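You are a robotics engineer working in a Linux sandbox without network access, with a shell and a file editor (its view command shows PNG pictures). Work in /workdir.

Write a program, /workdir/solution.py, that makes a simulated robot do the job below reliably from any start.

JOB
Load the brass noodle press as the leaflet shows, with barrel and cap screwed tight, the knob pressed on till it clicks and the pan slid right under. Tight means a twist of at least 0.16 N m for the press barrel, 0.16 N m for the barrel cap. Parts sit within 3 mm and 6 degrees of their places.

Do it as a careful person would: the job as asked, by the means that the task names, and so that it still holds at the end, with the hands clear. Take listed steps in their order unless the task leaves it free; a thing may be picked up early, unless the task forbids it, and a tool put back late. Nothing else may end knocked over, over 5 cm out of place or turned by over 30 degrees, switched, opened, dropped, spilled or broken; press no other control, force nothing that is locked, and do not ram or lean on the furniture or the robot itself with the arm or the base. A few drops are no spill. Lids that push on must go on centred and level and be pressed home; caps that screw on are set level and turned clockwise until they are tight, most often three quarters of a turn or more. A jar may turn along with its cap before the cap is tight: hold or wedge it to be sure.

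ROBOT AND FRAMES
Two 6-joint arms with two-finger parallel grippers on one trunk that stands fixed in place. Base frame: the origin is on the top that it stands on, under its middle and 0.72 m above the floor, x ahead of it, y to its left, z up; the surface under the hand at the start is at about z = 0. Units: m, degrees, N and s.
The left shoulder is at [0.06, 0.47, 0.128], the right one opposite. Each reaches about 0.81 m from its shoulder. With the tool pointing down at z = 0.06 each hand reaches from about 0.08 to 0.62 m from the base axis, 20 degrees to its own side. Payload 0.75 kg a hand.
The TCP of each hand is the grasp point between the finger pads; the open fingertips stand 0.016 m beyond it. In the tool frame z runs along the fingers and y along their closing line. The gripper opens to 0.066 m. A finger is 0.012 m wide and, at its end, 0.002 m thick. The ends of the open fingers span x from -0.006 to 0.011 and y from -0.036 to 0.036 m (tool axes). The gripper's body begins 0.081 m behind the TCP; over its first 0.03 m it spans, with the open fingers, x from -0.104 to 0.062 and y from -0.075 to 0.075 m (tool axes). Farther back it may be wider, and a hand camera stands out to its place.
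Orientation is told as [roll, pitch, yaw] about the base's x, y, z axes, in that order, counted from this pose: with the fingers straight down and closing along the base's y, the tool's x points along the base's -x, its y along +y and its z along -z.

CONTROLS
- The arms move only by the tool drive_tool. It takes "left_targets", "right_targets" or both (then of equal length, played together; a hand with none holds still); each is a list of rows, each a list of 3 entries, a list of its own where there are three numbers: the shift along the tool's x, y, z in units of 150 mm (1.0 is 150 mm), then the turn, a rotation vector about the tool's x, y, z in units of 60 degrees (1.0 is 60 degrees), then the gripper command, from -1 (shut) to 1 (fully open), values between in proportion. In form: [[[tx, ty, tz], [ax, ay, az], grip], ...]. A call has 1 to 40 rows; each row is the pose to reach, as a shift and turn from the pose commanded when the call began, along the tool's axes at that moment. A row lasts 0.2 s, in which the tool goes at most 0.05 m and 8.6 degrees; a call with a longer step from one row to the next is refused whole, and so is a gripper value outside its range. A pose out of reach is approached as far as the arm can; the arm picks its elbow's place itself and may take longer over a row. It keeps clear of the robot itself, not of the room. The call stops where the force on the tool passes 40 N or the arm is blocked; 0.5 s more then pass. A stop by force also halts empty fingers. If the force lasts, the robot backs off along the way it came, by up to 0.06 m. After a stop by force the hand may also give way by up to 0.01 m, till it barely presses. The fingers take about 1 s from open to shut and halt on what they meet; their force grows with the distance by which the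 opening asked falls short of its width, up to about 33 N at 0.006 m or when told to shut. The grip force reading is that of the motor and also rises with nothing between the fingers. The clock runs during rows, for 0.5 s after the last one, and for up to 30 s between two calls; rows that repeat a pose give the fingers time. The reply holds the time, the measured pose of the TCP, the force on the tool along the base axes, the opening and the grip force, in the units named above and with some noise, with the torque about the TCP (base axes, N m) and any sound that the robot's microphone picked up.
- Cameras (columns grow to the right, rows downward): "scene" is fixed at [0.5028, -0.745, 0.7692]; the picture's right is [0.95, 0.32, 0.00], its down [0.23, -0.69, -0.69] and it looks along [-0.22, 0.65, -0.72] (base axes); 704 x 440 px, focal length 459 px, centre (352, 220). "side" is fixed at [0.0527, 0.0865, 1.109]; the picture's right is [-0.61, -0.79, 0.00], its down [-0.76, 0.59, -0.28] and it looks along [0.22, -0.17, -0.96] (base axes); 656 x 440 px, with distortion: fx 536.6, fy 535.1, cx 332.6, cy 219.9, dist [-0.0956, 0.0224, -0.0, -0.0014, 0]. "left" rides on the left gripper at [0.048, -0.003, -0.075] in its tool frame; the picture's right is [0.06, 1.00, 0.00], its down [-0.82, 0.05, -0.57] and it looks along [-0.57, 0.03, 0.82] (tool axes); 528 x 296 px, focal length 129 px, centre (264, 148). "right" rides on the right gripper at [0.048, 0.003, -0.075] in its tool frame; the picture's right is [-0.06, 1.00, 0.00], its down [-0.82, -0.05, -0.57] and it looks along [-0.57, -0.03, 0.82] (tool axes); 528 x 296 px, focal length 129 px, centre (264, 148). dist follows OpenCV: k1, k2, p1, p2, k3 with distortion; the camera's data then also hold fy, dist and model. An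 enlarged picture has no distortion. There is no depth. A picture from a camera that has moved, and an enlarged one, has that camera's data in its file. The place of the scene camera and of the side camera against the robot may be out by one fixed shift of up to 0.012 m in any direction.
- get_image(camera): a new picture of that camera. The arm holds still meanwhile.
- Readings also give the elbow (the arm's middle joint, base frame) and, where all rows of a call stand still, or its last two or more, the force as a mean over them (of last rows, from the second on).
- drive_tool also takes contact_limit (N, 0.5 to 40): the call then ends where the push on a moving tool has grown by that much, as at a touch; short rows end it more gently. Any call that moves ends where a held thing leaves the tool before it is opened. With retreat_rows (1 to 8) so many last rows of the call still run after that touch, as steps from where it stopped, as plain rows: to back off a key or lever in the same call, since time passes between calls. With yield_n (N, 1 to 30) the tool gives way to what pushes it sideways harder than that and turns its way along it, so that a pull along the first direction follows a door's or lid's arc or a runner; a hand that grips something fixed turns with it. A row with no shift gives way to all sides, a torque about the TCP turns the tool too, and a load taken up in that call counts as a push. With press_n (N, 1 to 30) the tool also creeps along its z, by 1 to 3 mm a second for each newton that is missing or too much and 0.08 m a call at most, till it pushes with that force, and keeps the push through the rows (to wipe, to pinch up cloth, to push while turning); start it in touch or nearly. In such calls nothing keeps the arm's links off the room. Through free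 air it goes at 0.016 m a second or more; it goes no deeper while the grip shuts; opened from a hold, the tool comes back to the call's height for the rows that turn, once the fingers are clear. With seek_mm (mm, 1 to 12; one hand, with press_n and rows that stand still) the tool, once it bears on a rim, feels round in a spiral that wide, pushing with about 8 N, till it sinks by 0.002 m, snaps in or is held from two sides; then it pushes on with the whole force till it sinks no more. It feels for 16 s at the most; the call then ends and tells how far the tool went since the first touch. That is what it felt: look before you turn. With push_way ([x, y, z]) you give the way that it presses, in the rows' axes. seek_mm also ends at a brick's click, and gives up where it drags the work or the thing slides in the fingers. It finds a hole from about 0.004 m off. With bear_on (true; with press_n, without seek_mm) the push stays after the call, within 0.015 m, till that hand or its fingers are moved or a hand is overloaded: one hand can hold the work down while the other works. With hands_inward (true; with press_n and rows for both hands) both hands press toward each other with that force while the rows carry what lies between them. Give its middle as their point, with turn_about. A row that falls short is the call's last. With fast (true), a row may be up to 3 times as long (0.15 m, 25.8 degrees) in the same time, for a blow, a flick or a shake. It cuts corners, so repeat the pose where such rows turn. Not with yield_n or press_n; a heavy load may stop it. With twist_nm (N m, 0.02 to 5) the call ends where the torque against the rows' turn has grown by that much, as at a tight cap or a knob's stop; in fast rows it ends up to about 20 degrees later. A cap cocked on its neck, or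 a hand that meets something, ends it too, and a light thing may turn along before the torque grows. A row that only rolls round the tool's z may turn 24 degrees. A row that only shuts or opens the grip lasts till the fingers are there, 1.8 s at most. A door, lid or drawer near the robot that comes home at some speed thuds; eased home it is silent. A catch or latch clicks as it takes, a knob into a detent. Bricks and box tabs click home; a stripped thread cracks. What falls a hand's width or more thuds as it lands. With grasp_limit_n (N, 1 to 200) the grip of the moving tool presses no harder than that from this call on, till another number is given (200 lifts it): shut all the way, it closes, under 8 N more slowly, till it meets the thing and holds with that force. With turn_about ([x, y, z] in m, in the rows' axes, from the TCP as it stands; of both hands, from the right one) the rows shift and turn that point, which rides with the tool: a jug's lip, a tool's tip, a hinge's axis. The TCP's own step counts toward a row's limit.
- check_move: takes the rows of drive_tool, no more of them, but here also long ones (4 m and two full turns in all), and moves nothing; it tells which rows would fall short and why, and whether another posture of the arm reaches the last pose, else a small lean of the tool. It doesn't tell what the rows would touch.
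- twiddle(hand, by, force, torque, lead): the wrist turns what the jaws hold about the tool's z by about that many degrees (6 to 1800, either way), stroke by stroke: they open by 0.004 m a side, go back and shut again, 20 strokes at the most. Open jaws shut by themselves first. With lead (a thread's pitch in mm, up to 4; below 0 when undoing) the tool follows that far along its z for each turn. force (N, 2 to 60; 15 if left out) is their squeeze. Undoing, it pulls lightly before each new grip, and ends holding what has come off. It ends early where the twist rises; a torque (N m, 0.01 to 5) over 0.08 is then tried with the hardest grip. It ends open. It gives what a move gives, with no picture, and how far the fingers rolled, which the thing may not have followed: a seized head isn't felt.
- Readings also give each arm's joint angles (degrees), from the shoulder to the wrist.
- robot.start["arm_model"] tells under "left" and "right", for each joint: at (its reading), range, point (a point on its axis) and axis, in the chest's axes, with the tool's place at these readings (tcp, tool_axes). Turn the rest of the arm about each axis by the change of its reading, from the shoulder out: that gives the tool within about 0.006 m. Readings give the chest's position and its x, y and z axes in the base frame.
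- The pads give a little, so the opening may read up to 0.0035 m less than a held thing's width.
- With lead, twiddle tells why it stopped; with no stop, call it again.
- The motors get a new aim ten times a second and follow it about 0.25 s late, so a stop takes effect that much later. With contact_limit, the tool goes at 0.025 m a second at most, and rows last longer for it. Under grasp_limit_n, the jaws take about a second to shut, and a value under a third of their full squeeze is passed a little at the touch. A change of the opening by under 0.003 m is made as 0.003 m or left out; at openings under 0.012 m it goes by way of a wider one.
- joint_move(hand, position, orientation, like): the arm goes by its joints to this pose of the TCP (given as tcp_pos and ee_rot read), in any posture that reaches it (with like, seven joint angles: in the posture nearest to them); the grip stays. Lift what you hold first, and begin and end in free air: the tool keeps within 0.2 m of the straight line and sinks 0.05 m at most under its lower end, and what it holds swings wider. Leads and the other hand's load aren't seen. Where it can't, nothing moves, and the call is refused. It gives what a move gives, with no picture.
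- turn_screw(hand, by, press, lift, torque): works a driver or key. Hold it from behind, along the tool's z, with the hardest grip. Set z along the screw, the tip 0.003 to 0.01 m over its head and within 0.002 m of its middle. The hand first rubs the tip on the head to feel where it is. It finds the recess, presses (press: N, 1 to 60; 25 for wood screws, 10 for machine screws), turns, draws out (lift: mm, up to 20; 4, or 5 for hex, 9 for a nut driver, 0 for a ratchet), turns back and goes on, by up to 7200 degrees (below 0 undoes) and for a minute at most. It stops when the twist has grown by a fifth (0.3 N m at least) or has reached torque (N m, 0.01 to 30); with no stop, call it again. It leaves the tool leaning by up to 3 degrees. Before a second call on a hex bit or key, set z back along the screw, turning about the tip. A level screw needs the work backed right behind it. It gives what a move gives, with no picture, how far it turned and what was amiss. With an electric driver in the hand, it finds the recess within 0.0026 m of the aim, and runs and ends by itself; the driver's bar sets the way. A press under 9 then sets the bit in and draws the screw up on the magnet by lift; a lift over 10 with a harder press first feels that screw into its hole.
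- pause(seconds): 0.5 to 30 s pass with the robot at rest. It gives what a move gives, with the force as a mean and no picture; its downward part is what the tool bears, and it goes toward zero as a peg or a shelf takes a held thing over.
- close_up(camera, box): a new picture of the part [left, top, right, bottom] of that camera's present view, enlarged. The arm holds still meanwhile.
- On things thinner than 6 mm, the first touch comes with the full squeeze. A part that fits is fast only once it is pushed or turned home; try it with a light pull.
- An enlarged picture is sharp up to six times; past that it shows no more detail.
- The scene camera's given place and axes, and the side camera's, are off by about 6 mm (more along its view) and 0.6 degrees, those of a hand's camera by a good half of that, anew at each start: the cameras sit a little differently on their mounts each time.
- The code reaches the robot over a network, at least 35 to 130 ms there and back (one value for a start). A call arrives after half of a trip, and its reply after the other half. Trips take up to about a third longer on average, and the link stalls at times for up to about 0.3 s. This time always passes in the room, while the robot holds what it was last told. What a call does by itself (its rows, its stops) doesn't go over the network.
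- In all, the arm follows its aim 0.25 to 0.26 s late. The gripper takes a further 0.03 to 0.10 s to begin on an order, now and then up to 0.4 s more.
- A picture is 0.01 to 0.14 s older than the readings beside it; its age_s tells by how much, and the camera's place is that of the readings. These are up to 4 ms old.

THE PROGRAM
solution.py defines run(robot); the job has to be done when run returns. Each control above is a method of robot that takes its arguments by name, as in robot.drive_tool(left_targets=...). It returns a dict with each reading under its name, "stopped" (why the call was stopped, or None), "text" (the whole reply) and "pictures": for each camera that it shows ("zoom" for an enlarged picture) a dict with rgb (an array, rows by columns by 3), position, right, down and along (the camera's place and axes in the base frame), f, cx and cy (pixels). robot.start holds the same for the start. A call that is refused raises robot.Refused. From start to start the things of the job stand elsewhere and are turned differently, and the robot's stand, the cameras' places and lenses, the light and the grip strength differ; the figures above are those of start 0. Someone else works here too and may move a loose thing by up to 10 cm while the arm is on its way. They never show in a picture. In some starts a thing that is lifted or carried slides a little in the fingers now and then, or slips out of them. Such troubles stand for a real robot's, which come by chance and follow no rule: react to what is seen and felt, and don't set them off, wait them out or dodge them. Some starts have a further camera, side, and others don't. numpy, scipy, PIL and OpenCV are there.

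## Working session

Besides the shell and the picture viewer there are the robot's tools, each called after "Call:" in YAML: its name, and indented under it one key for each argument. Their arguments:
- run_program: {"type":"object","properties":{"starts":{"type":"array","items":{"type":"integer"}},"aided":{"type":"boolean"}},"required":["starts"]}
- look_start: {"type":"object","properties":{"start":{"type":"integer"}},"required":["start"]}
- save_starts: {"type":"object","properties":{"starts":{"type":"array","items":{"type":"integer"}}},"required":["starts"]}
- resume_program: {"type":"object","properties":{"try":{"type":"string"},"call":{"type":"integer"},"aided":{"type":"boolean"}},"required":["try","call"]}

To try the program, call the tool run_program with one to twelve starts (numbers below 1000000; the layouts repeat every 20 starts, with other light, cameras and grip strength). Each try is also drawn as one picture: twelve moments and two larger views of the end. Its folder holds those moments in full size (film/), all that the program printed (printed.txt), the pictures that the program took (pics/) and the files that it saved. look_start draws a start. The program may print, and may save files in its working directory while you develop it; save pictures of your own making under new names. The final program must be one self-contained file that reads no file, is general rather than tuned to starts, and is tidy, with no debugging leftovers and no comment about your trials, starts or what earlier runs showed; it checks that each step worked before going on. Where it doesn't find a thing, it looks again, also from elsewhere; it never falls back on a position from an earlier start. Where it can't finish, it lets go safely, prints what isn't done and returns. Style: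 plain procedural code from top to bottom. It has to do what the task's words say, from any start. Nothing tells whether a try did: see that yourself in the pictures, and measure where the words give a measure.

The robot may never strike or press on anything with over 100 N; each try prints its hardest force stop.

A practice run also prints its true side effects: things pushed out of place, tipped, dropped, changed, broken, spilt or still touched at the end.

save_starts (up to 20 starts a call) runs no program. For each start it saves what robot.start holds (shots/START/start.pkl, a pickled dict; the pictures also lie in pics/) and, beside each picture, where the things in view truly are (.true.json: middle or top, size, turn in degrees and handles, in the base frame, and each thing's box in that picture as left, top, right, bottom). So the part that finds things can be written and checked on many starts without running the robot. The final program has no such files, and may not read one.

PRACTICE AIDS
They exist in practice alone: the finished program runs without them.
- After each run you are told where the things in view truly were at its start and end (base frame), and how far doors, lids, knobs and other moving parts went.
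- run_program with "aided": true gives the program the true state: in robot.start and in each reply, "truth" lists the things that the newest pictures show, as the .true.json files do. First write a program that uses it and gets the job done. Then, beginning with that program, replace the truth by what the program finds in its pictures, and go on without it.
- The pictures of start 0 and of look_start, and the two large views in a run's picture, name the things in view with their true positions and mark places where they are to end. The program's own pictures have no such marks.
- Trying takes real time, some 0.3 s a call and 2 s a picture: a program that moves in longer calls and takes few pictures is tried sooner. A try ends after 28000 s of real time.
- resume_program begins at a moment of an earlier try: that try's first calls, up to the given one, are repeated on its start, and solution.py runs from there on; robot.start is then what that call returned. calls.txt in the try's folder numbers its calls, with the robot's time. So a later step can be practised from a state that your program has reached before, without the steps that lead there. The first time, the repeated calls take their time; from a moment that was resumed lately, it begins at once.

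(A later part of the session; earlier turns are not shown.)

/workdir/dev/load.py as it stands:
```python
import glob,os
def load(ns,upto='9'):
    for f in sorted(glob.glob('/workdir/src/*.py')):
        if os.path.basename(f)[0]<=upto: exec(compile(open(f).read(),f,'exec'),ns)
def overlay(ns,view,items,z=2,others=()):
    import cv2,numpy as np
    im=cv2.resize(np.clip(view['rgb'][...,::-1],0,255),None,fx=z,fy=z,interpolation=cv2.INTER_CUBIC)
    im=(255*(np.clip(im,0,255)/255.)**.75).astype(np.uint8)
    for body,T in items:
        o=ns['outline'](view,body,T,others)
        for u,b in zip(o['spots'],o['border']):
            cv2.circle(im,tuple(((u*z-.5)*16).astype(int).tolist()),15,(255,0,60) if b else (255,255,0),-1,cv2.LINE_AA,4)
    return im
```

```bash
cd /workdir && cat src/6_look.py src/7_find.py
```

```text
# ---------------------------------------------------------------- looking

RING = np.array([0, 0, 0.097])


def corners(name, pose, margin=0.0):
    """The corners of a box round a thing."""
    points = SHAPES[name]["faces"].reshape(-1, 3)
    spans = zip(points.min(0) - margin, points.max(0) + margin)
    return apply(pose, np.stack(np.meshgrid(*spans), -1).reshape(-1, 3))


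def bodies(world, skip=()):
    """Shapes and poses of all things, the held ones too."""
    held = {arm["held"][0]: true_tool(arm) @ arm["held"][1] for arm in world["arms"].values() if arm["held"]}
    return [(SHAPES[name], pose) for name, pose in {**world["things"], **held}.items() if name not in skip]


def post(radius, low, high):
    return lathe([(0, low), (radius, low), (radius, high), (0, high)], ROBOT, 10)


def robot_covers(world, looking=None):
    """Rough bodies of the robot, but for the arm whose camera is looking."""
    covers = [(post(52, 0, 45), np.eye(4)), (post(36, 45, 98), np.eye(4)), (post(22, 0, 580), POLE),
              (block((-150, -90), (-70, 70), (660, 750), ROBOT), np.eye(4))]
    for arm in world["arms"].values():
        joints = true_joints(arm)
        forearm, tool = links(arm, joints)
        upper_arm = shift(*arm["shoulder"]) @ turn(Z, joints[0]) @ turn(Y, joints[1])
        covers += [(post(*size), shift(*arm["shoulder"][:2], 0)) for size in [(112, 0, 22), (72, 0, 160)]]
        if arm is not looking:
            covers += [(post(42, 0, 320), upper_arm), (post(52, -70, 110), forearm), (post(32, 110, 320), forearm),
                       (post(58, -210, -65), tool), (block((-115, 0), (-30, 30), (-155, -90), ROBOT), tool),
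                       (fingers(arm["opening"]), tool)]
    return covers


def enlarge(robot, camera, pose, points):
    """A new picture of the part of the camera's view that holds the points, or of all of it."""
    lens = view_of(robot.start["pictures"][camera], pose, np.float32(1))
    low, high = np.zeros(2), lens["size"]
    if points is not None:
        spots = np.clip(project(lens, points), low, high)
        size = lens["size"] * np.clip(np.max((np.ptp(spots, axis=0) + 8) / lens["size"]), 1 / 6, 1)
        low = np.clip((spots.min(0) + spots.max(0) - size) / 2, 0, lens["size"] - size)
        high = low + size
    return robot.close_up(camera=camera, box=[float(value) for value in (*low, *high)])["pictures"]["zoom"]


def look(world, arm, points=None):
    """A view from the hand's camera, enlarged round the points."""
    camera = arm["camera"] @ arm["mount"]
    picture = enlarge(arm["robot"], arm["hand"], true_tool(arm) @ camera, points)
    read = joints_for(arm, told_pose(picture) @ inv(arm["camera"]))
    tool = tool_at(arm, read + arm["offsets"])
    covers = robot_covers(world, arm) + [(fingers(arm["opening"]), tool)]
    return dict(view_of(picture, tool @ camera, arm["cast"], covers), read=read, tool=tool)


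def look_fixed(world, camera, points=None):
    """A view from a fixed camera, enlarged round the points."""
    pose, cast_of_camera = world["cameras"][camera]
    return view_of(enlarge(world["robot"], camera, pose, points), pose, cast_of_camera, robot_covers(world))


def viewpoint(world, arm, target, distance, heading=0.0, tilt=20 * DEG):
    """A free tool pose from which the camera has the target clear of the fingers.

    Heading (counted from the arm's own direction) and tilt are kept as nearly as can be.
    """
    bearing = np.arctan2(*(target - arm["shoulder"])[[Y, X]])
    headings, tilts = np.mgrid[-120:121:15, 0:71:7].reshape(2, -1) * DEG
    sight = arm["camera"][:3, 3] + distance * np.array([-np.sin(10 * DEG), 0, np.cos(10 * DEG)])
    poses = shift(*target) @ hand_pose(0, 0, 0, bearing + headings, tilts) @ shift(*-sight)
    joints = joints_for(arm, poses)
    good = (slack(arm, joints) > 3 * DEG) & (clearance(world, arm, joints, arm_balls(arm)) > 0.03)
    if not good.any():
        raise Setback(f"the {arm['hand']} arm has no place to look from")
    return poses[good][np.argmin(np.hypot(headings - heading, 2 * (tilts - tilt))[good])]


def calibrate(world):
    """Finds the stand's place, the joints' offsets and the cameras' mounts that best explain all sightings."""
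    arms, stand = list(world["arms"].values()), world["things"]["stand"]
    scales = np.r_[[1.2 * DEG] * 3, [3 * DEG] * 3, [3 * MM] * 3, [0.35 * DEG] * 3]

    def placed(values):
        return shift(*values[:2], 0) @ stand @ turn(Z, values[2])

    def misses(values):
        rows = [values[:3] / [0.03, 0.03, 0.2]]
        for arm, own in zip(arms, values[3:].reshape(-1, 12)):
            camera = arm["camera"] @ from_vector(own[6:])
            rows.append(own / scales)
            if arm["tips"] is not None:
                rows.append((apply(inv(camera), PAD) - arm["tips"]) / (0.5 * MM))
            if arm["sightings"]:
                read, seen, weight = map(np.array, zip(*arm["sightings"]))
                errors = inv(placed(values) @ shift(*RING)) @ tool_at(arm, read + own[:6]) @ camera @ seen
                errors = np.c_[errors[:, :3, 3], Rotation.from_matrix(errors[:, :3, :3]).as_rotvec()]
                errors = np.einsum("nij,nj->ni", weight, errors)
                rows.append((errors / (1 + norm(errors)[:, None] ** 2 / 25) ** 0.25).ravel())
        return np.concatenate(rows)

    begin = np.concatenate([np.zeros(3)] + [np.r_[arm["offsets"], to_vector(arm["mount"])] for arm in arms])
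    values = least_squares(misses, begin, x_scale=0.01, max_nfev=12).x
    for arm, own in zip(arms, values[3:].reshape(-1, 12)):
        arm["offsets"], arm["mount"] = own[:6], from_vector(own[6:])
    change = placed(values) @ inv(stand)
    world["things"] = {name: change @ pose for name, pose in world["things"].items()}
    world["cameras"] = {name: (change @ pose, gains) for name, (pose, gains) in world["cameras"].items()}


def fit_stand(world, view, rough=False):
    """Fits the stand to a view, whose camera may be centimetres off if rough."""
    stand, others = world["things"]["stand"], bodies(world, ["stand"])
    if rough:
        stand = slide(view, SHAPES["stand"], stand, 0.08, open_part(view, others))[0]
    spread = np.array([0.01, 0.01, 0.01, 0.03, 0.03, 0.03]) * (3 if rough else 0.5)
    return fit([view], SHAPES["stand"], stand, spread, 0.02 if rough else 0.004, others, stand @ shift(*RING))


def sight_stand(world, arm, rough=False):
    """Looks at the stand and learns from it where the hand is. Tells whether it saw the stand."""
    view = look(world, arm, corners("stand", world["things"]["stand"], 0.04 if rough else 0.003))
    found = fit_stand(world, view, rough)
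    if found["score"] < 0.5 or found["count"] < 60:
        return False
    doubt = np.linalg.inv(found["known"]) + np.diag([0.25 * MM] * 3 + [0.1 * DEG] * 3) ** 2
    weight = np.linalg.cholesky(np.linalg.inv(doubt)).T
    arm["sightings"].append((view["read"], inv(view["pose"]) @ found["pose"] @ shift(*RING), weight))
    calibrate(world)
    return True


def sight_fingers(world, arm):
    """Measures where the camera has the open fingers' pads."""
    tips = fingers(arm["opening"], FINGER[-2:], BLACK)
    view = look(world, arm, apply(true_tool(arm), [(0.012, y, -0.005) for y in (-0.046, 0.046)]))
    view["covers"] = [(fingers(arm["opening"], FINGER[:-1], BLACK), view["tool"])]
    found = fit([view], tips, view["tool"], [0.004] * 3 + [0.003] * 3, 0.004, pivot=view["tool"] @ shift(*PAD))
    if found["score"] > 0.35:
        arm["tips"] = apply(inv(view["pose"]) @ found["pose"], PAD)


def find_stand(view):
    """The best fit of the stand to a view's patches of wood."""
    usable, best = open_part(view, []), dict(score=0.0)
    for place, width in patches(view, WOOD, usable, 0.06):
        for heading in (0, 20 * DEG, -20 * DEG) if width > 0.05 else ():
            pose, match = slide(view, SHAPES["stand"], shift(*place[:2], 0) @ turn(Z, heading), 0.1, usable)
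            found = fit([view], SHAPES["stand"], pose, [0.03, 0.03, 0.02, 0.03, 0.03, 0.2], 0.02)
            if match > 0.3 and found["score"] > best["score"]:
                best = found
    return best


def register_camera(world, camera):
    """Corrects a fixed camera's pose by where it sees the stand."""
    stand, (pose, cast_of_camera) = world["things"]["stand"], world["cameras"][camera]
    view = look_fixed(world, camera, corners("stand", stand, 0.035))
    rough = slide(view, SHAPES["stand"], stand, 0.06, open_part(view, []))[0]
    found = fit([view], SHAPES["stand"], rough, [0.025] * 3 + [0.01] * 3, 0.015)
    if found["score"] > 0.45:
        world["cameras"][camera] = stand @ inv(found["pose"]) @ pose, cast_of_camera


def get_bearings(world):
    """Finds the stand, and by it the true places of both hands and of all cameras."""
    arms = list(world["arms"].values())
    for arm in arms:
        reset_command(arm)
        park(world, arm)
    found = max((find_stand(look_fixed(world, camera)) for camera in world["cameras"]), key=lambda f: f["score"])
    for arm, x in [(arm, x) for x in (0.3, 0.18, 0.42) for arm in arms]:
        if found["score"] < 0.55:
            travel(world, arm, viewpoint(world, arm, np.array([x, 0, 0.05]), 0.4))
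            found = find_stand(look(world, arm))
            park(world, arm)
    if found["score"] < 0.55:
        raise Setback("the stand is nowhere to be seen")
    world["things"]["stand"] = shift(*found["pose"][:2, 3], 0) @ turn(Z, heading_of(found["pose"]))
    for arm in arms:
        sight_fingers(world, arm)
        for distance, heading, tilt in [(0.36, 0, 25), (0.3, 60, 14), (0.25, 0, 0), (0.27, -50, 28), (0.22, 0, 42),
                                        (0.32, 30, 35), (0.32, -30, 7), (0.3, 0, 21)]:
            if len(arm["sightings"]) < 5:
                target = apply(world["things"]["stand"], [0, 0, 0.06])
                travel(world, arm, viewpoint(world, arm, target, distance, heading * DEG, tilt * DEG))
                sight_stand(world, arm, rough=len(arm["sightings"]) < 3)
        if len(arm["sightings"]) < 3:
            raise Setback(f"the {arm['hand']} camera does not make out the stand")
        park(world, arm)
    for camera in world["cameras"]:
        register_camera(world, camera)


def new_world(robot):
    cameras = {name: (told_pose(picture), colour_cast(picture))
               for name, picture in robot.start["pictures"].items() if name not in SIDE}
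    return dict(robot=robot, arms={hand: new_arm(robot, hand) for hand in SIDE}, cameras=cameras, things={},
                fitted=set())


# ---------------------------------------------------------------- finding things

ON_TABLE = np.array([0.01, 0.01, 0.0005, 0.003, 0.003, 0.3])
# Things of no telling colour are found by their level edges, at these heights.
RIMS = {"pan": (0.039,), "colander": (0.125,), "leaflet": (0.0, 0.264)}
# Heights of the level faces on which a part may lie.
FLOORS = {"saucer": (0.006,), "stand": (0.014, 0.09)}
CELL, FIRST_CELL, CELLS = 0.0025, np.array([-0.2, -0.75]), (460, 600)
# Places (x, y, heading, tilt) from which the left hand overlooks the table; the right one mirrors them.
LOOKOUTS = [[(0.3, 0.32, 90, 0), (0.3, 0.22, 90, 24)],
            [(0.15, 0.2, 30, 0), (0.38, 0.15, 120, 10)],
            [(0.2, 0.4, 0, 15), (0.2, 0.12, 60, 20)]]
PARTS = ["die cup", "dough", "barrel", "piston", "cap", "knob", "pan"]


def edge_field(views, masks, height):
    """The views' edges laid on a level plane, as a map of cosine and sine of twice their direction."""
    cells = np.stack(np.meshgrid(*map(np.arange, CELLS)), -1) * CELL + FIRST_CELL
    total, count = 0, 1.0
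    for view, mask in zip(views, masks):
        near = apply(inv(view["pose"]), np.dstack([cells, np.full(cells.shape[:2], height)]))
        spots = pixels(view, near)
        seen = np.uint8(np.all((spots > 0) & (spots < view["size"]), -1) & (near[..., Z] > 0.03)) * sample(mask, spots)
        seen = cv2.erode(seen, np.ones((3, 3), np.uint8))
        light = sample(cv2.GaussianBlur(np.log(view["rgb"][..., 2] + 20), (0, 0), 1), spots)
        dy, dx = np.gradient(light)
        total = total + np.dstack([dx * dx - dy * dy, 2 * dx * dy]) * (seen / (dx * dx + dy * dy + 0.06 ** 2))[..., None]
        count = count + seen
    return cv2.GaussianBlur(np.float32(total / count[..., None]), (0, 0), 1.2)


def rim_guesses(views, masks, name):
    """The poses at which most of a thing's level edges lie on the views' edges."""
    body, lean = SHAPES[name], LEANS[name][0]
    fields, found = [edge_field(views, masks, height) for height in RIMS[name]], []
    for heading in {"pan": range(0, 360, 6), "leaflet": range(-24, 25, 2)}.get(name, [0]):
        edges = apply(at_rest(name, (0, 0), lean, heading * DEG), body["edges"][body["sharp"]])
        half, votes = int(abs(edges[..., :2]).max() / CELL) + 2, 0
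        for field, height in zip(fields, RIMS[name]):
            stencil = np.zeros((2 * half + 1, 2 * half + 1, 2), np.float32)
            for ends in edges[np.all(abs(edges[..., Z] - height) < 0.002, 1)][..., :2]:
                twice = 2 * np.arctan2(*(ends[1] - ends[0])[::-1])
                if norm(ends[1] - ends[0]) > 0.004:
                    cv2.line(stencil, *np.round(ends / CELL + half).astype(int).tolist(), (-np.cos(twice), -np.sin(twice)))
            votes = votes + sum(cv2.filter2D(field[..., k], -1, stencil[..., k], borderType=cv2.BORDER_CONSTANT)
                                for k in range(2)) / np.sum(stencil ** 2) / len(fields)
        for _ in range(2):
            _, vote, _, cell = cv2.minMaxLoc(votes)
            found.append((at_rest(name, np.array(cell) * CELL + FIRST_CELL, lean, heading * DEG), vote))
            cv2.circle(votes, cell, 16, 0, -1)
    return found


def floor_at(world, place):
    """The height of the face that a part over a place lies on."""
    return max([0.0] + [floor for name in FLOORS if name in world["things"] for floor in FLOORS[name]
                        if distance_to([*place[:2], floor], name, world["things"][name]) < 0.001])


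def paint_guesses(world, views, masks, name, leans, floors):
    """Poses at which a thing would match patches of its paint, from the views that show each patch best."""
    body, groups, found = SHAPES[name], [], []
    size = norm(np.ptp(body["faces"], axis=(0, 1)))
    paint, height = body["paint"][0], apply(at_rest(name, (0, 0), leans[0]), middle_of(name))[Z]
    if name == "piston":
        paint, height = WHITE, 0.01
    seen = [(norm(place - view["pose"][:3, 3]) / view["f"], k, place, floor)
            for k, view in enumerate(views) for floor in floors
            for place, width in patches(view, paint, masks[k], floor + height)
            if 0.18 < width / size < 0.9 and floor_at(world, place) == floor]
    for _, k, place, floor in sorted(seen, key=lambda entry: entry[0]):
        near = [group for group in groups if norm(group[0][1] - place) < 0.3 * size and group[0][2] == floor]
        if near:
            near[0].append((k, place, floor))
        else:
            groups.append([(k, place, floor)])
    for k, place, floor in [entry for group in groups for entry in group[:2]]:
        for lean in leans:
            slid = [slide(views[k], body, at_rest(name, place, lean, heading * DEG, floor), 0.3 * size, masks[k])
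                    for heading in range(0, 360, 30 if lean % 180 else 360)]
            found += sorted(slid, key=lambda entry: -entry[1])[:3]
    return found


def alike(name, one, other):
    """Tells whether two poses of a thing are nearly the same."""
    points = np.array([(0, 0, 0), 2 * middle_of(name)] + [(-0.1, 0, 0)] * (name == "pan"))
    return norm(apply(one, points) - apply(other, points)).max() < 0.2 * norm(np.ptp(SHAPES[name]["faces"], axis=(0, 1)))


def search(world, views, name, leans, support="saucer"):
    """The fit of a thing that the views bear out best, with its merit (1 at best).

    With the saucer as the support it looks on the table too.
    """
    body, others = SHAPES[name], bodies(world, [name, "saucer"])
    hiding = bodies(world, [name] if name == "piston" and support == "saucer" else [name, support])
    if support == "stand":
        hiding.append((post(24, 90, 97), world["things"]["stand"]))
    masks = [open_part(view, hiding) for view in views]
    floors = FLOORS[support] + (0.0,) * (support == "saucer")
    guesses = rim_guesses(views, masks, name) if name in RIMS else paint_guesses(world, views, masks, name, leans, floors)
    best, tried = dict(merit=0.0), []
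    for pose, match in sorted(guesses, key=lambda guess: -guess[1]):
        if len(tried) == 3 + 3 * len(leans) or match < 0.05 or any(alike(name, pose, other) for other in tried):
            continue
        tried.append(pose)
        showing = [k for k, view in enumerate(views) if paint_match(view, body, pose, 0, masks[k])[2] > 0.25]
        if showing:
            found = fit([views[k] for k in showing], body, pose, ON_TABLE, 0.03 if name == "leaflet" else 0.008, others)
            if name not in RIMS:
                matches = [paint_match(views[k], body, found["pose"], 0.003, masks[k]) for k in showing]
                match = sum(table.max() for table, _, _ in matches) / (sum(share for _, _, share in matches) + 0.2)
            found["match"] = match
            found["merit"] = 0.5 * (match + found["score"]) - 0.04 * (abs(lean_of(pose) / DEG - leans[0]) > 10)
            best = max(best, found, key=lambda entry: entry["merit"])
    return best


def overview(world, step):
    """Views of the whole table from the fixed cameras and from both hands; each step looks from other places."""
    views = [look_fixed(world, camera, tile) for camera in world["cameras"] for tile in
             [None] + [[(x, y + side, 0) for x in (0, 0.6) for side in (-0.27, 0.27)] for y in (-0.25, 0.25)]]
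    for hand, arm in world["arms"].items():
        for x, y, heading, tilt in LOOKOUTS[step % len(LOOKOUTS)]:
            try:
                travel(world, arm, hand_pose(x, y * SIDE[hand], 0.3, -heading * DEG * SIDE[hand], tilt * DEG))
            except Setback:
                continue
            views += [look(world, arm, apply(true_tool(arm), [(u, v * k, 0.225) for u in (0.11, -0.12) for v in (-0.06, 0.33)]))
                      for k in (-1, 1)]
        park(world, arm)
    return views


def survey(world, names, fallen=False):
    """Finds the named things. For a missing part it looks again from elsewhere.

    A part that is missing or may have fallen is sought at any lean, and on the stand too.
    """
    for name in names:
        world["things"].pop(name, None)
    views = []
    for step in range(len(LOOKOUTS)):
        views += overview(world, step)
        for name in [name for name in names if name not in world["things"]]:
            anyhow = (fallen or step > 0) and name not in RIMS and name in PARTS
            leans = LEANS[name] if anyhow or name == "dough" else LEANS[name][:1]
            found = max((search(world, views, name, leans, support) for support in list(FLOORS)[:1 + anyhow]),
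                        key=lambda entry: entry["merit"])
            if found["merit"] > 0.34:
                world["things"][name] = found["pose"]
        if all(name in world["things"] for name in names if name in PARTS):
            return
```

```bash
cd /workdir && cat src/2_shapes.py src/3_vision.py
```

```text
# ---------------------------------------------------------------- models

WOOD, BRASS, GREEN, RED, WHITE, SHADED, STEEL, BLACK, ROBOT = range(9)


def loft(rings, paint):
    """A skin of four-sided faces over rings of points, from the bottom up. Each band may have its own paint."""
    points = np.array(rings, float) * MM
    ahead = np.roll(points, -1, 1)
    faces = np.stack([points[:-1], ahead[:-1], ahead[1:], points[1:]], 2).reshape(-1, 4, 3)
    index = np.arange(len(faces)).reshape(len(points) - 1, -1)
    first = 0 if np.allclose(points[0], points[-1]) else 1
    edges = np.concatenate([np.stack([points[first:-1], ahead[first:-1]], 2).reshape(-1, 2, 3),
                            faces[:, [0, 3]]])
    sides = np.concatenate([np.stack([np.roll(index, 1, 0)[first:], index[first:]], 2).reshape(-1, 2),
                            np.stack([index, np.roll(index, 1, 1)], 2).reshape(-1, 2)])
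    normals = unit(np.cross(faces[:, 2] - faces[:, 0], faces[:, 3] - faces[:, 1]))
    sharp = np.sum(normals[sides[:, 0]] * normals[sides[:, 1]], 1) < 0.75
    return dict(faces=faces, normals=normals, paint=(0 * index + np.reshape(paint, (-1, 1))).ravel(),
                edges=edges, sides=sides, sharp=sharp)


def lathe(profile, paint, facets=40):
    """A round body from (radius, height) pairs."""
    angle = np.arange(facets) * 2 * np.pi / facets
    circle = np.c_[np.cos(angle), np.sin(angle)] * (1 + (np.pi / facets) ** 2 / 3)
    return loft([np.c_[r * circle, np.full(facets, z)] for r, z in profile], paint)


def oblong(xs, ys, z, radius=0.0, inset=0.0):
    """A ring of points round a rectangle whose corners have the given radius."""
    steps = np.linspace(0, np.pi / 2, 4) if radius else np.array([np.pi / 4])
    corners = [(xs[1] - radius, ys[1] - radius), (xs[0] + radius, ys[1] - radius),
               (xs[0] + radius, ys[0] + radius), (xs[1] - radius, ys[0] + radius)]
    return np.array([(x + (radius - inset) * np.cos(a), y + (radius - inset) * np.sin(a), z)
                     for k, (x, y) in enumerate(corners) for a in steps + k * np.pi / 2])


def solid(rings, paint):
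    """A loft with both ends closed."""
    ends = [np.tile(np.mean(ring, 0), (len(ring), 1)) for ring in (rings[0], rings[-1])]
    return loft([ends[0], *rings, ends[1]], paint)


def block(xs, ys, zs, paint, radius=0.0):
    """A box, its edges rounded by the given radius."""
    bevel = np.array([(0, 0.99), (0.29, 0.29), (1, 0)] if radius else [(0, 0)]) * radius
    levels = [(zs[0] + rise, inset) for rise, inset in bevel]
    levels += [(zs[1] - rise, inset) for rise, inset in bevel[::-1]]
    return solid([oblong(xs, ys, z, radius, inset) for z, inset in levels], paint)


def join(*bodies):
    first = np.cumsum([0] + [len(body["faces"]) for body in bodies])
    whole = {key: np.concatenate([body[key] for body in bodies]) for key in bodies[0]}
    whole["sides"] = np.concatenate([body["sides"] + n for body, n in zip(bodies, first)])
    return whole


def moved(body, pose):
    return dict(body, faces=apply(pose, body["faces"]), edges=apply(pose, body["edges"]),
                normals=body["normals"] @ pose[:3, :3].T)


# Sections of a finger in the tool frame: z, x from, x to, thickness.
FINGER = np.array([(-70, -20, 29, 26), (-46, -14, 29, 24), (-38, -12, 22, 22),
                   (-25, -8.7, 16, 18.8), (15.3, -2.1, 7.5, 1.9)])


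def fingers(opening, sections=FINGER, paint=ROBOT):
    gap = opening / MM / 2
    return join(*[solid([oblong((x0, x1), sorted((side * gap, side * (gap + thick))), z)
                         for z, x0, x1, thick in sections], paint) for side in (1, -1)])


# Each thing's origin is in the middle of its foot. The pan goes into the stand along +x.
SHAPES = {
    "stand": join(
        block((-42, 42), (-70, 70), (74, 90), WOOD),
        block((-85, 62), (-78, 78), (0, 14), WOOD, 2),
        block((-40, 40), (46, 63.6), (12, 76), WOOD, 2),
        block((-40, 40), (-63.6, -46), (12, 76), WOOD, 2),
        block((46.5, 58.5), (-46, 46), (12, 34), WOOD, 2),
        lathe([(20.1, 90), (23.5, 90), (23.5, 96.5), (23, 97), (20.6, 97), (20.1, 96.5), (20.1, 90)], BRASS)),
    "die cup": lathe([(0, 0), (18.4, 0), (19, 0.6), (19, 16.3), (18.3, 17), (17.3, 17),
                      (17.3, 2), (0, 2)], BRASS),
    "dough": lathe([(0, 0), (12.6, 0), (15, 2.4), (15, 42.4), (12.6, 44.8), (0, 44.8)], GREEN),
    "barrel": lathe([(24.7, 0), (27.4, 0), (28.1, 0.7), (28.1, 13.7), (27.4, 14.4), (22.9, 14.4),
                     (22.9, 79), (21.9, 80), (21, 80), (20.5, 8), (24.7, 8), (24.7, 0)], BRASS),
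    "piston": join(lathe([(0, 0), (18.5, 0), (18.9, 0.4), (18.9, 10.7), (0, 10.7)], [SHADED] * 3 + [WHITE]),
                   lathe([(0, 9), (4.9, 9), (4.9, 86.5), (3.4, 88), (0, 88)], STEEL, 20)),
    "cap": lathe([(5.6, 11.5), (24, 11.5), (24, 0), (27.8, 0), (27.8, 14.4), (25.8, 16.4),
                  (5.6, 16.4), (5.6, 11.5)], BRASS),
    "knob": lathe([(0, 0), (14, 0), (14, 14.8), (19, 14.8), (21, 16.8), (21, 25.8), (19.5, 28.3),
                   (13, 30.6), (0, 31.2)], RED),
    "pan": join(solid([oblong((-50, 50), (-43, 43), z, 9, inset)
                       for z, inset in [(0, 1), (1, 0), (40, 0), (40, 1.6), (2, 1.6)]], STEEL),
                block((-98.5, -50), (-6, 6), (18.5, 37.5), BLACK)),
    "leaflet": block((0, 3), (-210, 210), (0, 305), WHITE),
    "saucer": lathe([(0, 0), (40, 0), (42, 5), (41, 6), (0, 6)], WHITE),
    "colander": lathe([(0, 0), (55, 0), (50, 18), (76, 40), (98, 75), (112, 122), (118, 125), (110, 125),
                       (96, 75), (74, 42), (48, 20), (0, 20)], STEEL, 28),
}

# The leans (degrees) at which a thing can rest on the table, the likeliest first.
LEANS = {"die cup": (0, 180, 90), "dough": (0, 90), "barrel": (94.6, 0, 180), "piston": (0, 100.5),
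         "cap": (0, 180), "knob": (0, 180, 70), "pan": (0,), "leaflet": (30,), "saucer": (0,), "colander": (0,)}


def middle_of(name):
    points = SHAPES[name]["faces"].reshape(-1, 3)
    return np.array([0, 0, points[:, Z].max() / 2])


def at_rest(name, place, lean, heading=0.0, floor=0.0):
    """The pose of a thing resting on a level floor with its middle over a place."""
    pose = shift(*place[:2], 0) @ turn(Z, heading) @ turn(Y, lean * DEG) @ shift(*-middle_of(name))
    return raised(pose, floor - apply(pose, SHAPES[name]["faces"])[..., Z].min())


# ---------------------------------------------------------------- pictures

def told_pose(picture):
    """The camera's pose as the picture tells it: x right, y down, z along."""
    pose = shift(*picture["position"])
    left, _, right = np.linalg.svd(np.c_[picture["right"], picture["down"], picture["along"]])
    pose[:3, :3] = left @ right
    return pose


def view_of(picture, pose, cast_of_camera, covers=()):
    """A picture made ready for fitting. Covers are (body, pose) pairs in front of the scene."""
    rgb = cv2.GaussianBlur(picture["rgb"].astype(np.float32), (0, 0), 0.7) * cast_of_camera
    return dict(pose=pose, f=picture["f"], centre=np.array([picture["cx"], picture["cy"]]),
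                size=np.array(rgb.shape[1::-1]), rgb=rgb, covers=list(covers), maps={})


def pixels(view, points):
    """Pixels of points given in the camera's frame."""
    return view["centre"] + view["f"] * points[..., :2] / np.maximum(points[..., 2:], 1e-3)


def project(view, points):
    return pixels(view, apply(inv(view["pose"]), points))


def rays(view, spots):
    return np.concatenate([(spots - view["centre"]) / view["f"], np.ones(spots.shape[:-1] + (1,))], -1)


def at_height(view, spot, height):
    """Where the ray through a pixel comes down to the given height."""
    eye, way = view["pose"][:3, 3], view["pose"][:3, :3] @ rays(view, np.asarray(spot, float))
    return eye + way * (height - eye[Z]) / min(way[Z], -1e-3)


def sample(image, spots):
    spots = (spots - 0.5).astype(np.float32)
    return cv2.remap(image, spots[..., 0], spots[..., 1], cv2.INTER_LINEAR, borderMode=cv2.BORDER_REPLICATE)


def colour_cast(picture):
    """Gains that give the table top its usual beige in this camera."""
    view = view_of(picture, told_pose(picture), np.float32(1))
    grid = np.stack(np.meshgrid(np.linspace(0.05, 0.4, 36), np.linspace(-0.4, 0.4, 81), [0.0]), -1)
    spots = project(view, grid.reshape(-1, 3))
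    colours = sample(view["rgb"], spots[np.all((spots > 0) & (spots < view["size"]), 1)][None])[0]
    colours = colours[colours[:, 1] >= np.percentile(colours[:, 1], 60)]
    ratios = np.median(colours / colours[:, 1:2], 0)
    return np.clip(np.array([1.055, 1, 0.825]) / ratios, 0.85, 1.18).astype(np.float32)


def paint_map(view, paint):
    """For each pixel, from 0 to 1, how much it looks like the given paint."""
    if not view["maps"]:
        logs = np.log(view["rgb"] + 20)
        red, yellow, light = logs[..., 0] - logs[..., 1], logs[..., 1] - logs[..., 2], logs[..., 1]
        table = (ramp(abs(red - 0.05), 0.12, 0.06) * ramp(abs(yellow - 0.2), 0.25, 0.12)
                 * ramp(light, 4.2, 4.7)).astype(np.float32) + 1e-4

        def around(image):
            small = [cv2.GaussianBlur(cv2.resize(layer, None, fx=0.125, fy=0.125, interpolation=cv2.INTER_AREA),
                                      (0, 0), 5) for layer in (image * table, table)]
            return cv2.resize(small[0] / small[1], tuple(map(int, view["size"])))

        warmth = cv2.GaussianBlur(red + yellow, (0, 0), 0.8)
        paler, lighter = around(warmth) - warmth, light - around(light)
        maps = {
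            WOOD: ramp(red, 0.15, 0.26) * ramp(red, 0.85, 0.72) * ramp(yellow - 2.8 * red, 0.15, -0.1),
            BRASS: ramp(yellow + 0.5 * np.clip(lighter, -0.5, 0.2), 0.3, 0.6) * ramp(red, 0.09, 0.17)
            * ramp(yellow - 2.4 * red, -0.1, 0.2),
            GREEN: ramp(red, -0.12, -0.28) * ramp(yellow, 0.2, 0.4),
            RED: ramp(red - 0.3 * yellow, 0.4, 0.65),
            WHITE: ramp(paler + 0.15 * np.clip(lighter, -0.3, 0.2), 0.02, 0.08) * ramp(lighter, -0.6, -0.25),
            STEEL: np.maximum(ramp(paler, 0.02, 0.08), ramp(lighter, -0.15, -0.6)),
            BLACK: ramp(lighter, -0.55, -0.95) * ramp(abs(red - 0.04), 0.22, 0.14),
        }
        maps[SHADED] = 1 - maps[WHITE]
        view["maps"] = {key: value.astype(np.float32) for key, value in maps.items()}
    return view["maps"][paint]


# ---------------------------------------------------------------- outlines

def cast(body, ways):
    """Depth and face (or -1) that rays from the origin meet first."""
    height = np.sum(body["normals"] * body["faces"][:, 0], 1)
    front = np.flatnonzero(height < 0)
    walls = np.cross(body["faces"][front], np.roll(body["faces"][front], -1, 1)).astype(np.float32)
    inside = np.ones((len(ways), len(front)), bool)
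    for k in range(4):
        inside &= ways.astype(np.float32) @ walls[:, k].T <= 1e-12
    ray, face = np.nonzero(inside)
    face = front[face]
    depths = height[face] / np.minimum(np.sum(ways[ray] * body["normals"][face], 1), -1e-9)
    order = np.argsort(-depths)
    depth, met = np.full(len(ways), np.inf), np.full(len(ways), -1)
    depth[ray[order]], met[ray[order]] = depths[order], face[order]
    return depth, met


def outline(view, body, pose, others=()):
    """Points along the body's visible edges, with their outward normals in the picture."""
    into = inv(view["pose"])
    seen = moved(body, into @ pose)
    facing = np.sum(seen["normals"] * seen["faces"][:, 0], 1) < 0
    first, second = facing[seen["sides"]].T
    use = ((first != second) | (first & second & seen["sharp"])) & (seen["edges"][..., Z].min(1) > 0.012)
    edges, faces = seen["edges"][use], np.where(first, *seen["sides"].T)[use]
    ends = pixels(view, edges)
    lengths = np.minimum(norm(ends[:, 1] - ends[:, 0]), 900)
    step = np.clip(lengths.sum() / 400, 2, 6)
    along = np.arange(step / 2, lengths.sum() - 1e-6, step)
    k = np.searchsorted(np.cumsum(lengths), along)
    points = edges[k, 1] - (edges[k, 1] - edges[k, 0]) * ((np.cumsum(lengths)[k] - along) / lengths[k])[:, None]
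    spots = pixels(view, points)
    normals = unit(ends[k, 1] - ends[k, 0]) @ np.array([[0, 1], [-1, 0]])
    inward = pixels(view, points + 1e-4 * unit(seen["faces"][faces[k]].mean(1) - points)) - spots
    normals *= np.where(np.sum(inward * normals, 1) > 0, -1, 1)[:, None]
    within = np.all((spots > 3) & (spots < view["size"] - 3), 1)
    points, spots, normals = points[within], spots[within], normals[within]
    scene = join(seen, *[moved(other, into @ place) for other, place in [*others, *view["covers"]]])
    depth, met = cast(scene, rays(view, np.concatenate([spots + side * normals for side in (0.05, -1.5, 2.5)])))
    depth, met = depth.reshape(3, -1), met.reshape(3, -1)
    paint = np.where(met < 0, -1, scene["paint"][met])
    clear = ((depth[0] > points[:, Z] - 0.0007) & (depth[2] > points[:, Z] - 0.004)
             & (met[1] >= 0) & (met[1] < len(facing)))
    return dict(points=apply(inv(into @ pose), points[clear]), spots=spots[clear], normals=normals[clear],
                inner=paint[1][clear], border=(paint[1] != paint[2])[clear], share=clear.sum() / max(len(k), 1))


def find_edges(view, line, reach):
    """For each outline point, the offset (pixels) and strength of the likeliest edge near it."""
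    step = 0.5 if reach < 12 else 1.0
    side = int(3 / step)
    offsets = step * np.arange(-int(reach / step) - side - 1, int(reach / step) + side + 2)
    spots = line["spots"][:, None] + line["normals"][:, None] * offsets[:, None]
    across = line["normals"][:, None] @ np.array([[0, 1], [-1, 0]])
    colour = sum(sample(view["rgb"], spots + k * across) for k in (-1.3, 0, 1.3)) / 3
    slope = norm(np.gradient(colour, step, axis=1)) / np.sqrt(colour.mean(2) + 20)
    likeness = np.zeros(slope.shape)
    for paint in np.unique(line["inner"]):
        likeness[line["inner"] == paint] = sample(paint_map(view, paint), spots[line["inner"] == paint])
    total = np.cumsum(likeness, 1)
    i = np.arange(side + 1, len(offsets) - side - 1)
    drop = (total[:, i - 1] - total[:, i - 1 - side] - total[:, i + side] + total[:, i]) / side
    faint = np.isin(line["inner"], (WHITE, SHADED, STEEL))[:, None]
    worth = np.where(line["border"][:, None], np.clip(1.5 * drop, 0.3 * faint, 1), 0.4 if reach < 5 else 0)
    strength = worth * np.minimum(np.sqrt(slope[:, i]), 2) * ramp(slope[:, i], 0.1, 0.4)
    strength *= (slope[:, i] >= slope[:, i - 1]) & (slope[:, i] > slope[:, i + 1])
    best = np.argmax(strength * np.exp(-0.5 * (offsets[i] / reach) ** 2), 1)
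    row, k = np.arange(len(best)), i[best]
    before, peak, after = slope[row, k - 1], slope[row, k], slope[row, k + 1]
    between = np.clip(0.5 * (before - after) / np.minimum(before - 2 * peak + after, -1e-6), -1, 1)
    return offsets[k] + step * between, np.minimum(strength[row, best], 1)


def fit(views, body, pose, spread, reach, others=(), pivot=None):
    """Moves a body from the given pose until its outline lies on the pictures' edges.

    Spread is how far the pose may be off (three shifts and three turns, in the frame
    of the pivot) and reach how far from its edges the outline may begin. The result's
    score is the share of the outline that found an edge.
    """
    middle = apply(pose, body["faces"].mean((0, 1)))
    pivot = shift(*middle) if pivot is None else pivot
    frame, axes = shift(*pivot[:3, 3]), np.kron(np.eye(2), pivot[:3, :3])
    prior, change = axes @ np.diag(np.asarray(spread, float) ** -2) @ axes.T, np.zeros(6)
    scales = [view["f"] / norm(middle - view["pose"][:3, 3]) for view in views]
    stages = int(max(np.log(reach * max(scales) / 2.5), 0) / np.log(1.5)) + 3
    place, known, agree = pose, prior, np.zeros(0)
    for stage in range(stages):
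        marks = []
        for view, scale in zip(views, scales):
            line = outline(view, body, place, others)
            if len(line["spots"]) >= 8:
                width = float(np.clip(reach * scale / 1.5 ** max(stage - 1, 0), 2.5, 60))
                marks.append((view, line, width, *find_edges(view, line, width)))
        if not marks:
            return dict(pose=pose, score=0.0, share=0.0, count=0, known=prior)
        for _ in range(3):
            known, pull, agree = prior.copy(), -prior @ change, []
            for view, line, width, offset, strength in marks:
                points = apply(place, line["points"])
                near = apply(inv(view["pose"]), points)
                miss = offset + np.sum((line["spots"] - pixels(view, near)) * line["normals"], 1)
                way = np.c_[line["normals"], -np.sum(line["normals"] * near[:, :2], 1) / near[:, Z]]
                way = way * view["f"] / near[:, 2:] @ view["pose"][:3, :3].T
                slopes = np.c_[way, np.cross(points - frame[:3, 3] - change[:3], way)]
                weight = strength / (1 + (miss / (0.3 * width)) ** 2) / (0.6 * width) ** 2
                known += slopes.T @ (slopes * weight[:, None])
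                pull += slopes.T @ (weight * miss)
                agree.append((ramp(abs(miss), 2.0, 0.8) * ramp(strength, 0.05, 0.3))[line["border"]])
            change += np.linalg.solve(known, pull)
            place = frame @ from_vector(change) @ inv(frame) @ pose
    agree = np.concatenate(agree)
    return dict(pose=place, score=agree.sum() / (len(agree) + 5), count=len(agree), known=known,
                share=max(line["share"] for _, line, *_ in marks))


def silhouette(view, body, pose, paint=None):
    """A mask of the pixels that the body, or its faces of one paint, would cover."""
    mask = np.zeros(view["size"][::-1], np.uint8)
    faces = apply(inv(view["pose"]) @ pose, body["faces"].reshape(-1, 3)).reshape(-1, 4, 3)
    use = (faces[..., Z].min(1) > 0.005) & (paint is None or body["paint"] == paint)
    for corners in np.clip(pixels(view, faces[use]) - 0.5, -4000, 4000):
        cv2.fillConvexPoly(mask, np.round(corners * 8).astype(np.int32), 1, shift=3)
    return mask


def open_part(view, others):
    """A mask of the pixels that neither the covers nor the other bodies take up."""
    taken = np.zeros(view["size"][::-1], np.uint8)
    for body, pose in [*view["covers"], *others]:
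        taken |= silhouette(view, body, pose)
    return 1 - cv2.dilate(taken, np.ones((3, 3), np.uint8))


def paint_match(view, body, pose, reach, usable):
    """Compares the body's silhouette with the picture's paints, for each shift within reach.

    Returns the matches (1 at best), the pixel to which each takes the body's
    middle, and the share of the silhouette that is in plain view.
    """
    centre, size = apply(pose, body["faces"].mean((0, 1))), norm(np.ptp(body["faces"], axis=(0, 1)))
    depth = max(apply(inv(view["pose"]), centre)[Z], 0.02)
    spot, zoom = project(view, centre), min(44 * depth / (size * view["f"]), 2)
    margin = int(np.clip(reach * view["f"] * zoom / depth, 1, 50))
    patch = dict(view, f=view["f"] * zoom, centre=(view["centre"] - spot) * zoom + 50, size=np.array([100, 100]))
    grid = np.stack(np.meshgrid(*[np.arange(-margin, 100 + margin) - 49.5] * 2), -1) / zoom + spot
    seen = sample(usable, grid) * np.all((grid > 0) & (grid < view["size"]), -1)
    if not seen.any():
        return np.zeros((1, 1)), spot[None, None], 0.0
    paints = np.setdiff1d(body["paint"], SHADED)
    shapes = [silhouette(patch, body, pose, paint) for paint in paints]
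    maps = [sample(paint_map(view, paint), grid) for paint in paints]
    whole = silhouette(patch, body, pose)
    halo = cv2.dilate(whole, np.ones((7, 7), np.uint8)) - whole
    pairs = [*zip(maps, shapes), (1 - np.max(maps, 0), halo)]
    matches = sum(cv2.matchTemplate(np.float32(seen * (2 * image - 1)), np.float32(shape), cv2.TM_CCORR)
                  for image, shape in pairs) / (sum(shape.sum() for _, shape in pairs) + 1)
    share = np.sum(seen[margin:-margin, margin:-margin] * whole) / (whole.sum() + 1)
    return matches, grid[50:-49, 50:-49] - 0.5 / zoom, share


def slide(view, body, pose, reach, usable):
    """Shifts a body over the table to its best match with the picture's paints."""
    for step in (reach, reach / 3):
        matches, spots, _ = paint_match(view, body, pose, step, usable)
        best, centre = np.unravel_index(np.argmax(matches), matches.shape), apply(pose, body["faces"].mean((0, 1)))
        if matches[best] > 0:
            pose = shift(*(at_height(view, spots[best], centre[Z]) - centre)) @ pose
    return pose, float(matches[best])


def patches(view, paint, usable, height):
    """Place and width of each patch of a paint, were it at the given height."""
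    mask = cv2.morphologyEx(np.uint8(paint_map(view, paint) * usable > 0.5), cv2.MORPH_OPEN, np.ones((3, 3), np.uint8))
    _, _, stats, centres = cv2.connectedComponentsWithStats(mask)
    found = []
    for area, centre in zip(stats[1:, cv2.CC_STAT_AREA], centres[1:] + 0.5):
        place = at_height(view, centre, height)
        if -0.06 < place[X] < 0.75 and abs(place[Y]) < 0.65:
            depth = apply(inv(view["pose"]), place)[Z]
            found.append((place, np.sqrt(area / norm(rays(view, centre))) * depth / view["f"]))
    return found
```

```bash
cd /workdir && cat dev/whole.py dev/dbg.py dev/lg.sh dev/sum.sh; cat dev/hooks.py | head -80
```

```text
# ---- whole-run harness
import builtins as _bi, collections as _col, traceback as _tb
_NAMES={"die cup":"die cup","dough":"pandan dough","barrel":"press barrel","piston":"piston","cap":"barrel cap","knob":"push knob","pan":"catch pan"}
_ring=_col.deque(maxlen=10)
_fit2=fit
def fit(views,body,pose,spread,reach,others=(),pivot=None):
    f=_fit2(views,body,pose,spread,reach,others,pivot)
    name=[n for n in SHAPES if SHAPES[n] is body]
    _ring.append((views[:3],body,f['pose'],others,'%d_%s_%02d'%(_state['calls'],name[0] if name else 'work',100*f['score'])))
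    return f
def _dump():
    for views,body,pose,others,tag in list(_ring):
        if 'work' in tag and len(views)==1 and len(body['faces'])>600 and _ring[-1][4]!=tag and not tag.startswith(str(_state['calls']-2)): continue
        for v in views: snap(v,[(body,pose)],tag,others)
    _ring.clear()
def print(*a,**k):
    _bi.print(*a,**k)
    if 'file' not in k:
        say('PRINT',*a)
        if 'loaded' not in str(a): _dump()
def _truth(name):
    t=_state['truth'].get(_NAMES[name]); return t and (t['centre'],t.get('tilt'),t.get('yaw'))
_fit_part=fit_part
def fit_part(world,name,actions):
    if name in world['fitted']: return
    _world[0]=world; _tag[0]=_TAG
    say('=====',name,'cpu %.0f'%_time.process_time())
    _fit_part(world,name,actions)
    say('DONE',name,'truth',_truth(name)); checkpoint(world,name)
_inspect=inspect
def inspect(world,arm,name,guesses):
    r=_inspect(world,arm,name,guesses); say('INSPECT',name,r,place_at_press(world,name)*1000,'%.1f'%(lean_of(world['things'][name])/DEG),'truth',_truth(name)); return r
_grasp=grasp
def grasp(world,arm,name):
    P=world['things'][name]; m=middle_of(name) if name!='pan' else [-0.024,0,0.02]
    try: _grasp(world,arm,name)
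    finally: say('GRASP',name,arm['hand'],'opening %.1f'%(arm['opening']*1000),'est',(inv(world['things']['stand'])@P@shift(*m))[:3,3]*1000,'truth',_truth(name),'tilt %.0f'%(lean_of(true_tool(arm)@DOWN)/DEG))
_roll=roll; _tw=[]
def roll(arm,angle):
    t=_roll(arm,angle)
    if arm['asked']==0: _tw.append((angle,t))
    elif _tw: say('  stroke %.0f deg, twist max %.2f last'%(sum(a for a,_ in _tw)/DEG,max(t for _,t in _tw)),np.array([t for _,t in _tw[-5:]])); _tw.clear()
    return t
_push=push
def push(arm,joints,force,*a):
    r=_push(arm,joints,force,*a); say('  push',force,'read',r[arm['hand']+'_ft_force'],r.get('heard'),'z %.1f'%(true_tool(arm)[2,3]*1000)); return r
_survey=survey; _gb=get_bearings; _nw=new_world
def survey(world,names,**k):
    if _RESUME and len(names)>5: return
    _tag[0]=0; _survey(world,names,**k); _tag[0]=_TAG
    say('SURVEY',{n:(np.round(apply(world['things'][n],middle_of(n))*1000).tolist(),round(lean_of(world['things'][n])/DEG)) if n in world['things'] else None for n in names},'stand',world['things']['stand'][:2,3]*1000)
    if len(names)>5: checkpoint(world,'survey')
def get_bearings(world):
    if not _RESUME: _gb(world); checkpoint(world,'bearings')
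def new_world(robot):
    return restore(robot,_RESUME) if _RESUME else _nw(robot)
_RESUME=None; _TAG=1
_run=run
def run(robot):
    try: _run(_Robot(robot))
    except Exception:
        say(_tb.format_exc()); _dump(); raise
    say('END cpu %.0f'%_time.process_time())
_fit=fit
_tag=[None]
def fit(views,body,pose,spread,reach,others=(),pivot=None):
    f=_fit(views,body,pose,spread,reach,others,pivot)
    if _tag[0]:
        name=[n for n in SHAPES if SHAPES[n] is body]
        name=name[0] if name else 'work'
        m=np.zeros(3) if name in SHAPES else apply(inv(pose),pivot[:3,3]) if pivot is not None else RING
        say(' fit',name,'%.2f n%d'%(f['score'],f['count']),'moved',(apply(f['pose'],m)-apply(pose,m))*1000,to_vector(f['pose']@inv(pose))[3:]/DEG,'sd',np.sqrt(np.diag(np.linalg.inv(f['known'])))*np.r_[[1000]*3,[1/DEG]*3])
        if _tag[0]>1:
            for v in views: snap(v,[(body,f['pose'])],name,others)
    return f
_steer=steer
def steer(arm,move,point):
    r=_steer(arm,move,point)
    if _tag[0] and _goal[0] is not None:
        g=_goal[0]; say('   steer',np.array(move)*1000,'->',(apply(true_tool(arm),point)-apply(g,point))*1000,'rot',to_vector(true_tool(arm)@inv(g))[3:]/DEG,'Fz %.0f'%r[arm['hand']+'_ft_force'][2])
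    return r
_creep=creep; _goal=[None]
def creep(arm,goal,point,*a,**k):
    _goal[0]=goal if _verbose[0] else None; n=_state['calls']; m0=(apply(true_tool(arm),point)-apply(goal,point))*1000
    r=_creep(arm,goal,point,*a,**k)
    say('  creep',m0,'->',(apply(true_tool(arm),point)-apply(goal,point))*1000,'rot',to_vector(true_tool(arm)@inv(goal))[3:]/DEG,'in',_state['calls']-n,'elbow %.0f'%(true_joints(arm)[2]/DEG))
    return r
_verbose=[0]
_plan=plan
def plan(world,name,poses):
    t=_time.process_time(); arm,kind,rest=_plan(world,name,poses)
    say('PLAN',name,arm['hand'],kind,TILTS[kind%len(TILTS)]/DEG,None if rest is None else (rest[:3,3],lean_of(rest)/DEG),'%.1fs'%(_time.process_time()-t))
    return arm,kind,rest
_drive=drive
def drive(arm,commands,**k):
    r=_drive(arm,commands,**k)
    if _verbose[0]>1 and arm['held']:
        P=inv(_world[0]['things']['stand'])@true_tool(arm)@arm['held'][1]
        say('   at',P[:3,3]*1000,to_vector(P)[3:]/DEG,r[arm['hand']+'_ft_force'])
    return r
_world=[None]
#!/bin/bash
# usage: lg.sh run from_call to_call [all]
f=$(ls -d /workdir/runs/$1*)/log.txt
awk -v a=$2 -v b=$3 '{n=substr($1,2)+0; if (n>=a && n<=b) print}' $f | if [ -z "$4" ]; then grep -v "fit work\|push \[0. 0. 0.\]\|checkpoint"; else cat; fi | sed -E 's/ sd \[.*//; s/ +/ /g; s/np.float64//g' | cut -c1-${W:-170}
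#!/bin/bash
# usage: sum.sh run_prefix
for d in /workdir/runs/$1*; do echo "== $(basename $d)"; grep -h "PRINT\|Traceback\|Error\|END\|stopped in\|DONE pan\|DONE knob" $d/log.txt | sed -E 's/ +/ /g' | cut -c1-${W:-200}; done


# ================= development hooks (not part of the final program)
import os as _os, pickle as _pickle, sys as _sys, time as _time, copy as _copy
_sys.path.insert(0, '/workdir/dev')
from load import overlay as _overlay
np.set_printoptions(precision=2, suppress=True, linewidth=200)
_state = dict(calls=0, clock=0.0, n=0, truth={}, views=[])

class _Robot:
    def __init__(self, robot): self._r = robot; self.start = robot.start; self.Refused = robot.Refused; _note(robot.start)
    def __getattr__(self, name):
        f = getattr(self._r, name)
        def g(**k):
            _state['calls'] += 1
            r = f(**k); _note(r)
            if r.get('stopped') or 'heard' in r['text'].lower() or 'sound' in r['text'].lower() or name in ('twiddle',) or 'press_n' in k:
                say('  <%s> %s' % (name, _short(r)))
            return r
        return g
def _short(r):
    return ' | '.join(l for l in r['text'].split('\n') if not l.startswith(('left_', 'right_', 'chest', 'clock', 'truth')))[:600] + ' stopped=%s' % r.get('stopped')
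def _note(r):
    _state['clock'] = r.get('clock', _state['clock'])
    for t in r.get('truth') or []: _state['truth'][t['name']] = t
def say(*a):
    with open('log.txt', 'a') as f: print('[%d %.0fs]' % (_state['calls'], _state['clock']), *a, file=f)
def snap(view, items, tag, others=()):
    _state['n'] += 1
    im = _overlay(globals(), view, items, 2 if view['size'][0] < 600 else 1.5, others)
    cv2.imwrite('ov_%03d_%s.jpg' % (_state['n'], tag.replace(' ', '_')), im, [cv2.IMWRITE_JPEG_QUALITY, 88])
def slim(view):
    return dict(view, rgb=view['rgb'].astype(np.float16), maps={})
def checkpoint(world, tag):
    w = dict(world, robot=None, arms={h: dict(a, robot=None) for h, a in world['arms'].items()})
    start = {k: v for k, v in world['robot'].start.items()}
    _pickle.dump((w, _state['calls'], start), open('ck_%s.pkl' % tag.replace(' ', '_'), 'wb')); say('checkpoint', tag)
def restore(robot, path):
    w, _state['calls'], robot.start = _pickle.load(open(path, 'rb'))
    w['robot'] = robot; w['fitted'] = set(w['fitted'])
    for a in w['arms'].values(): a['robot'] = robot
    return w
```

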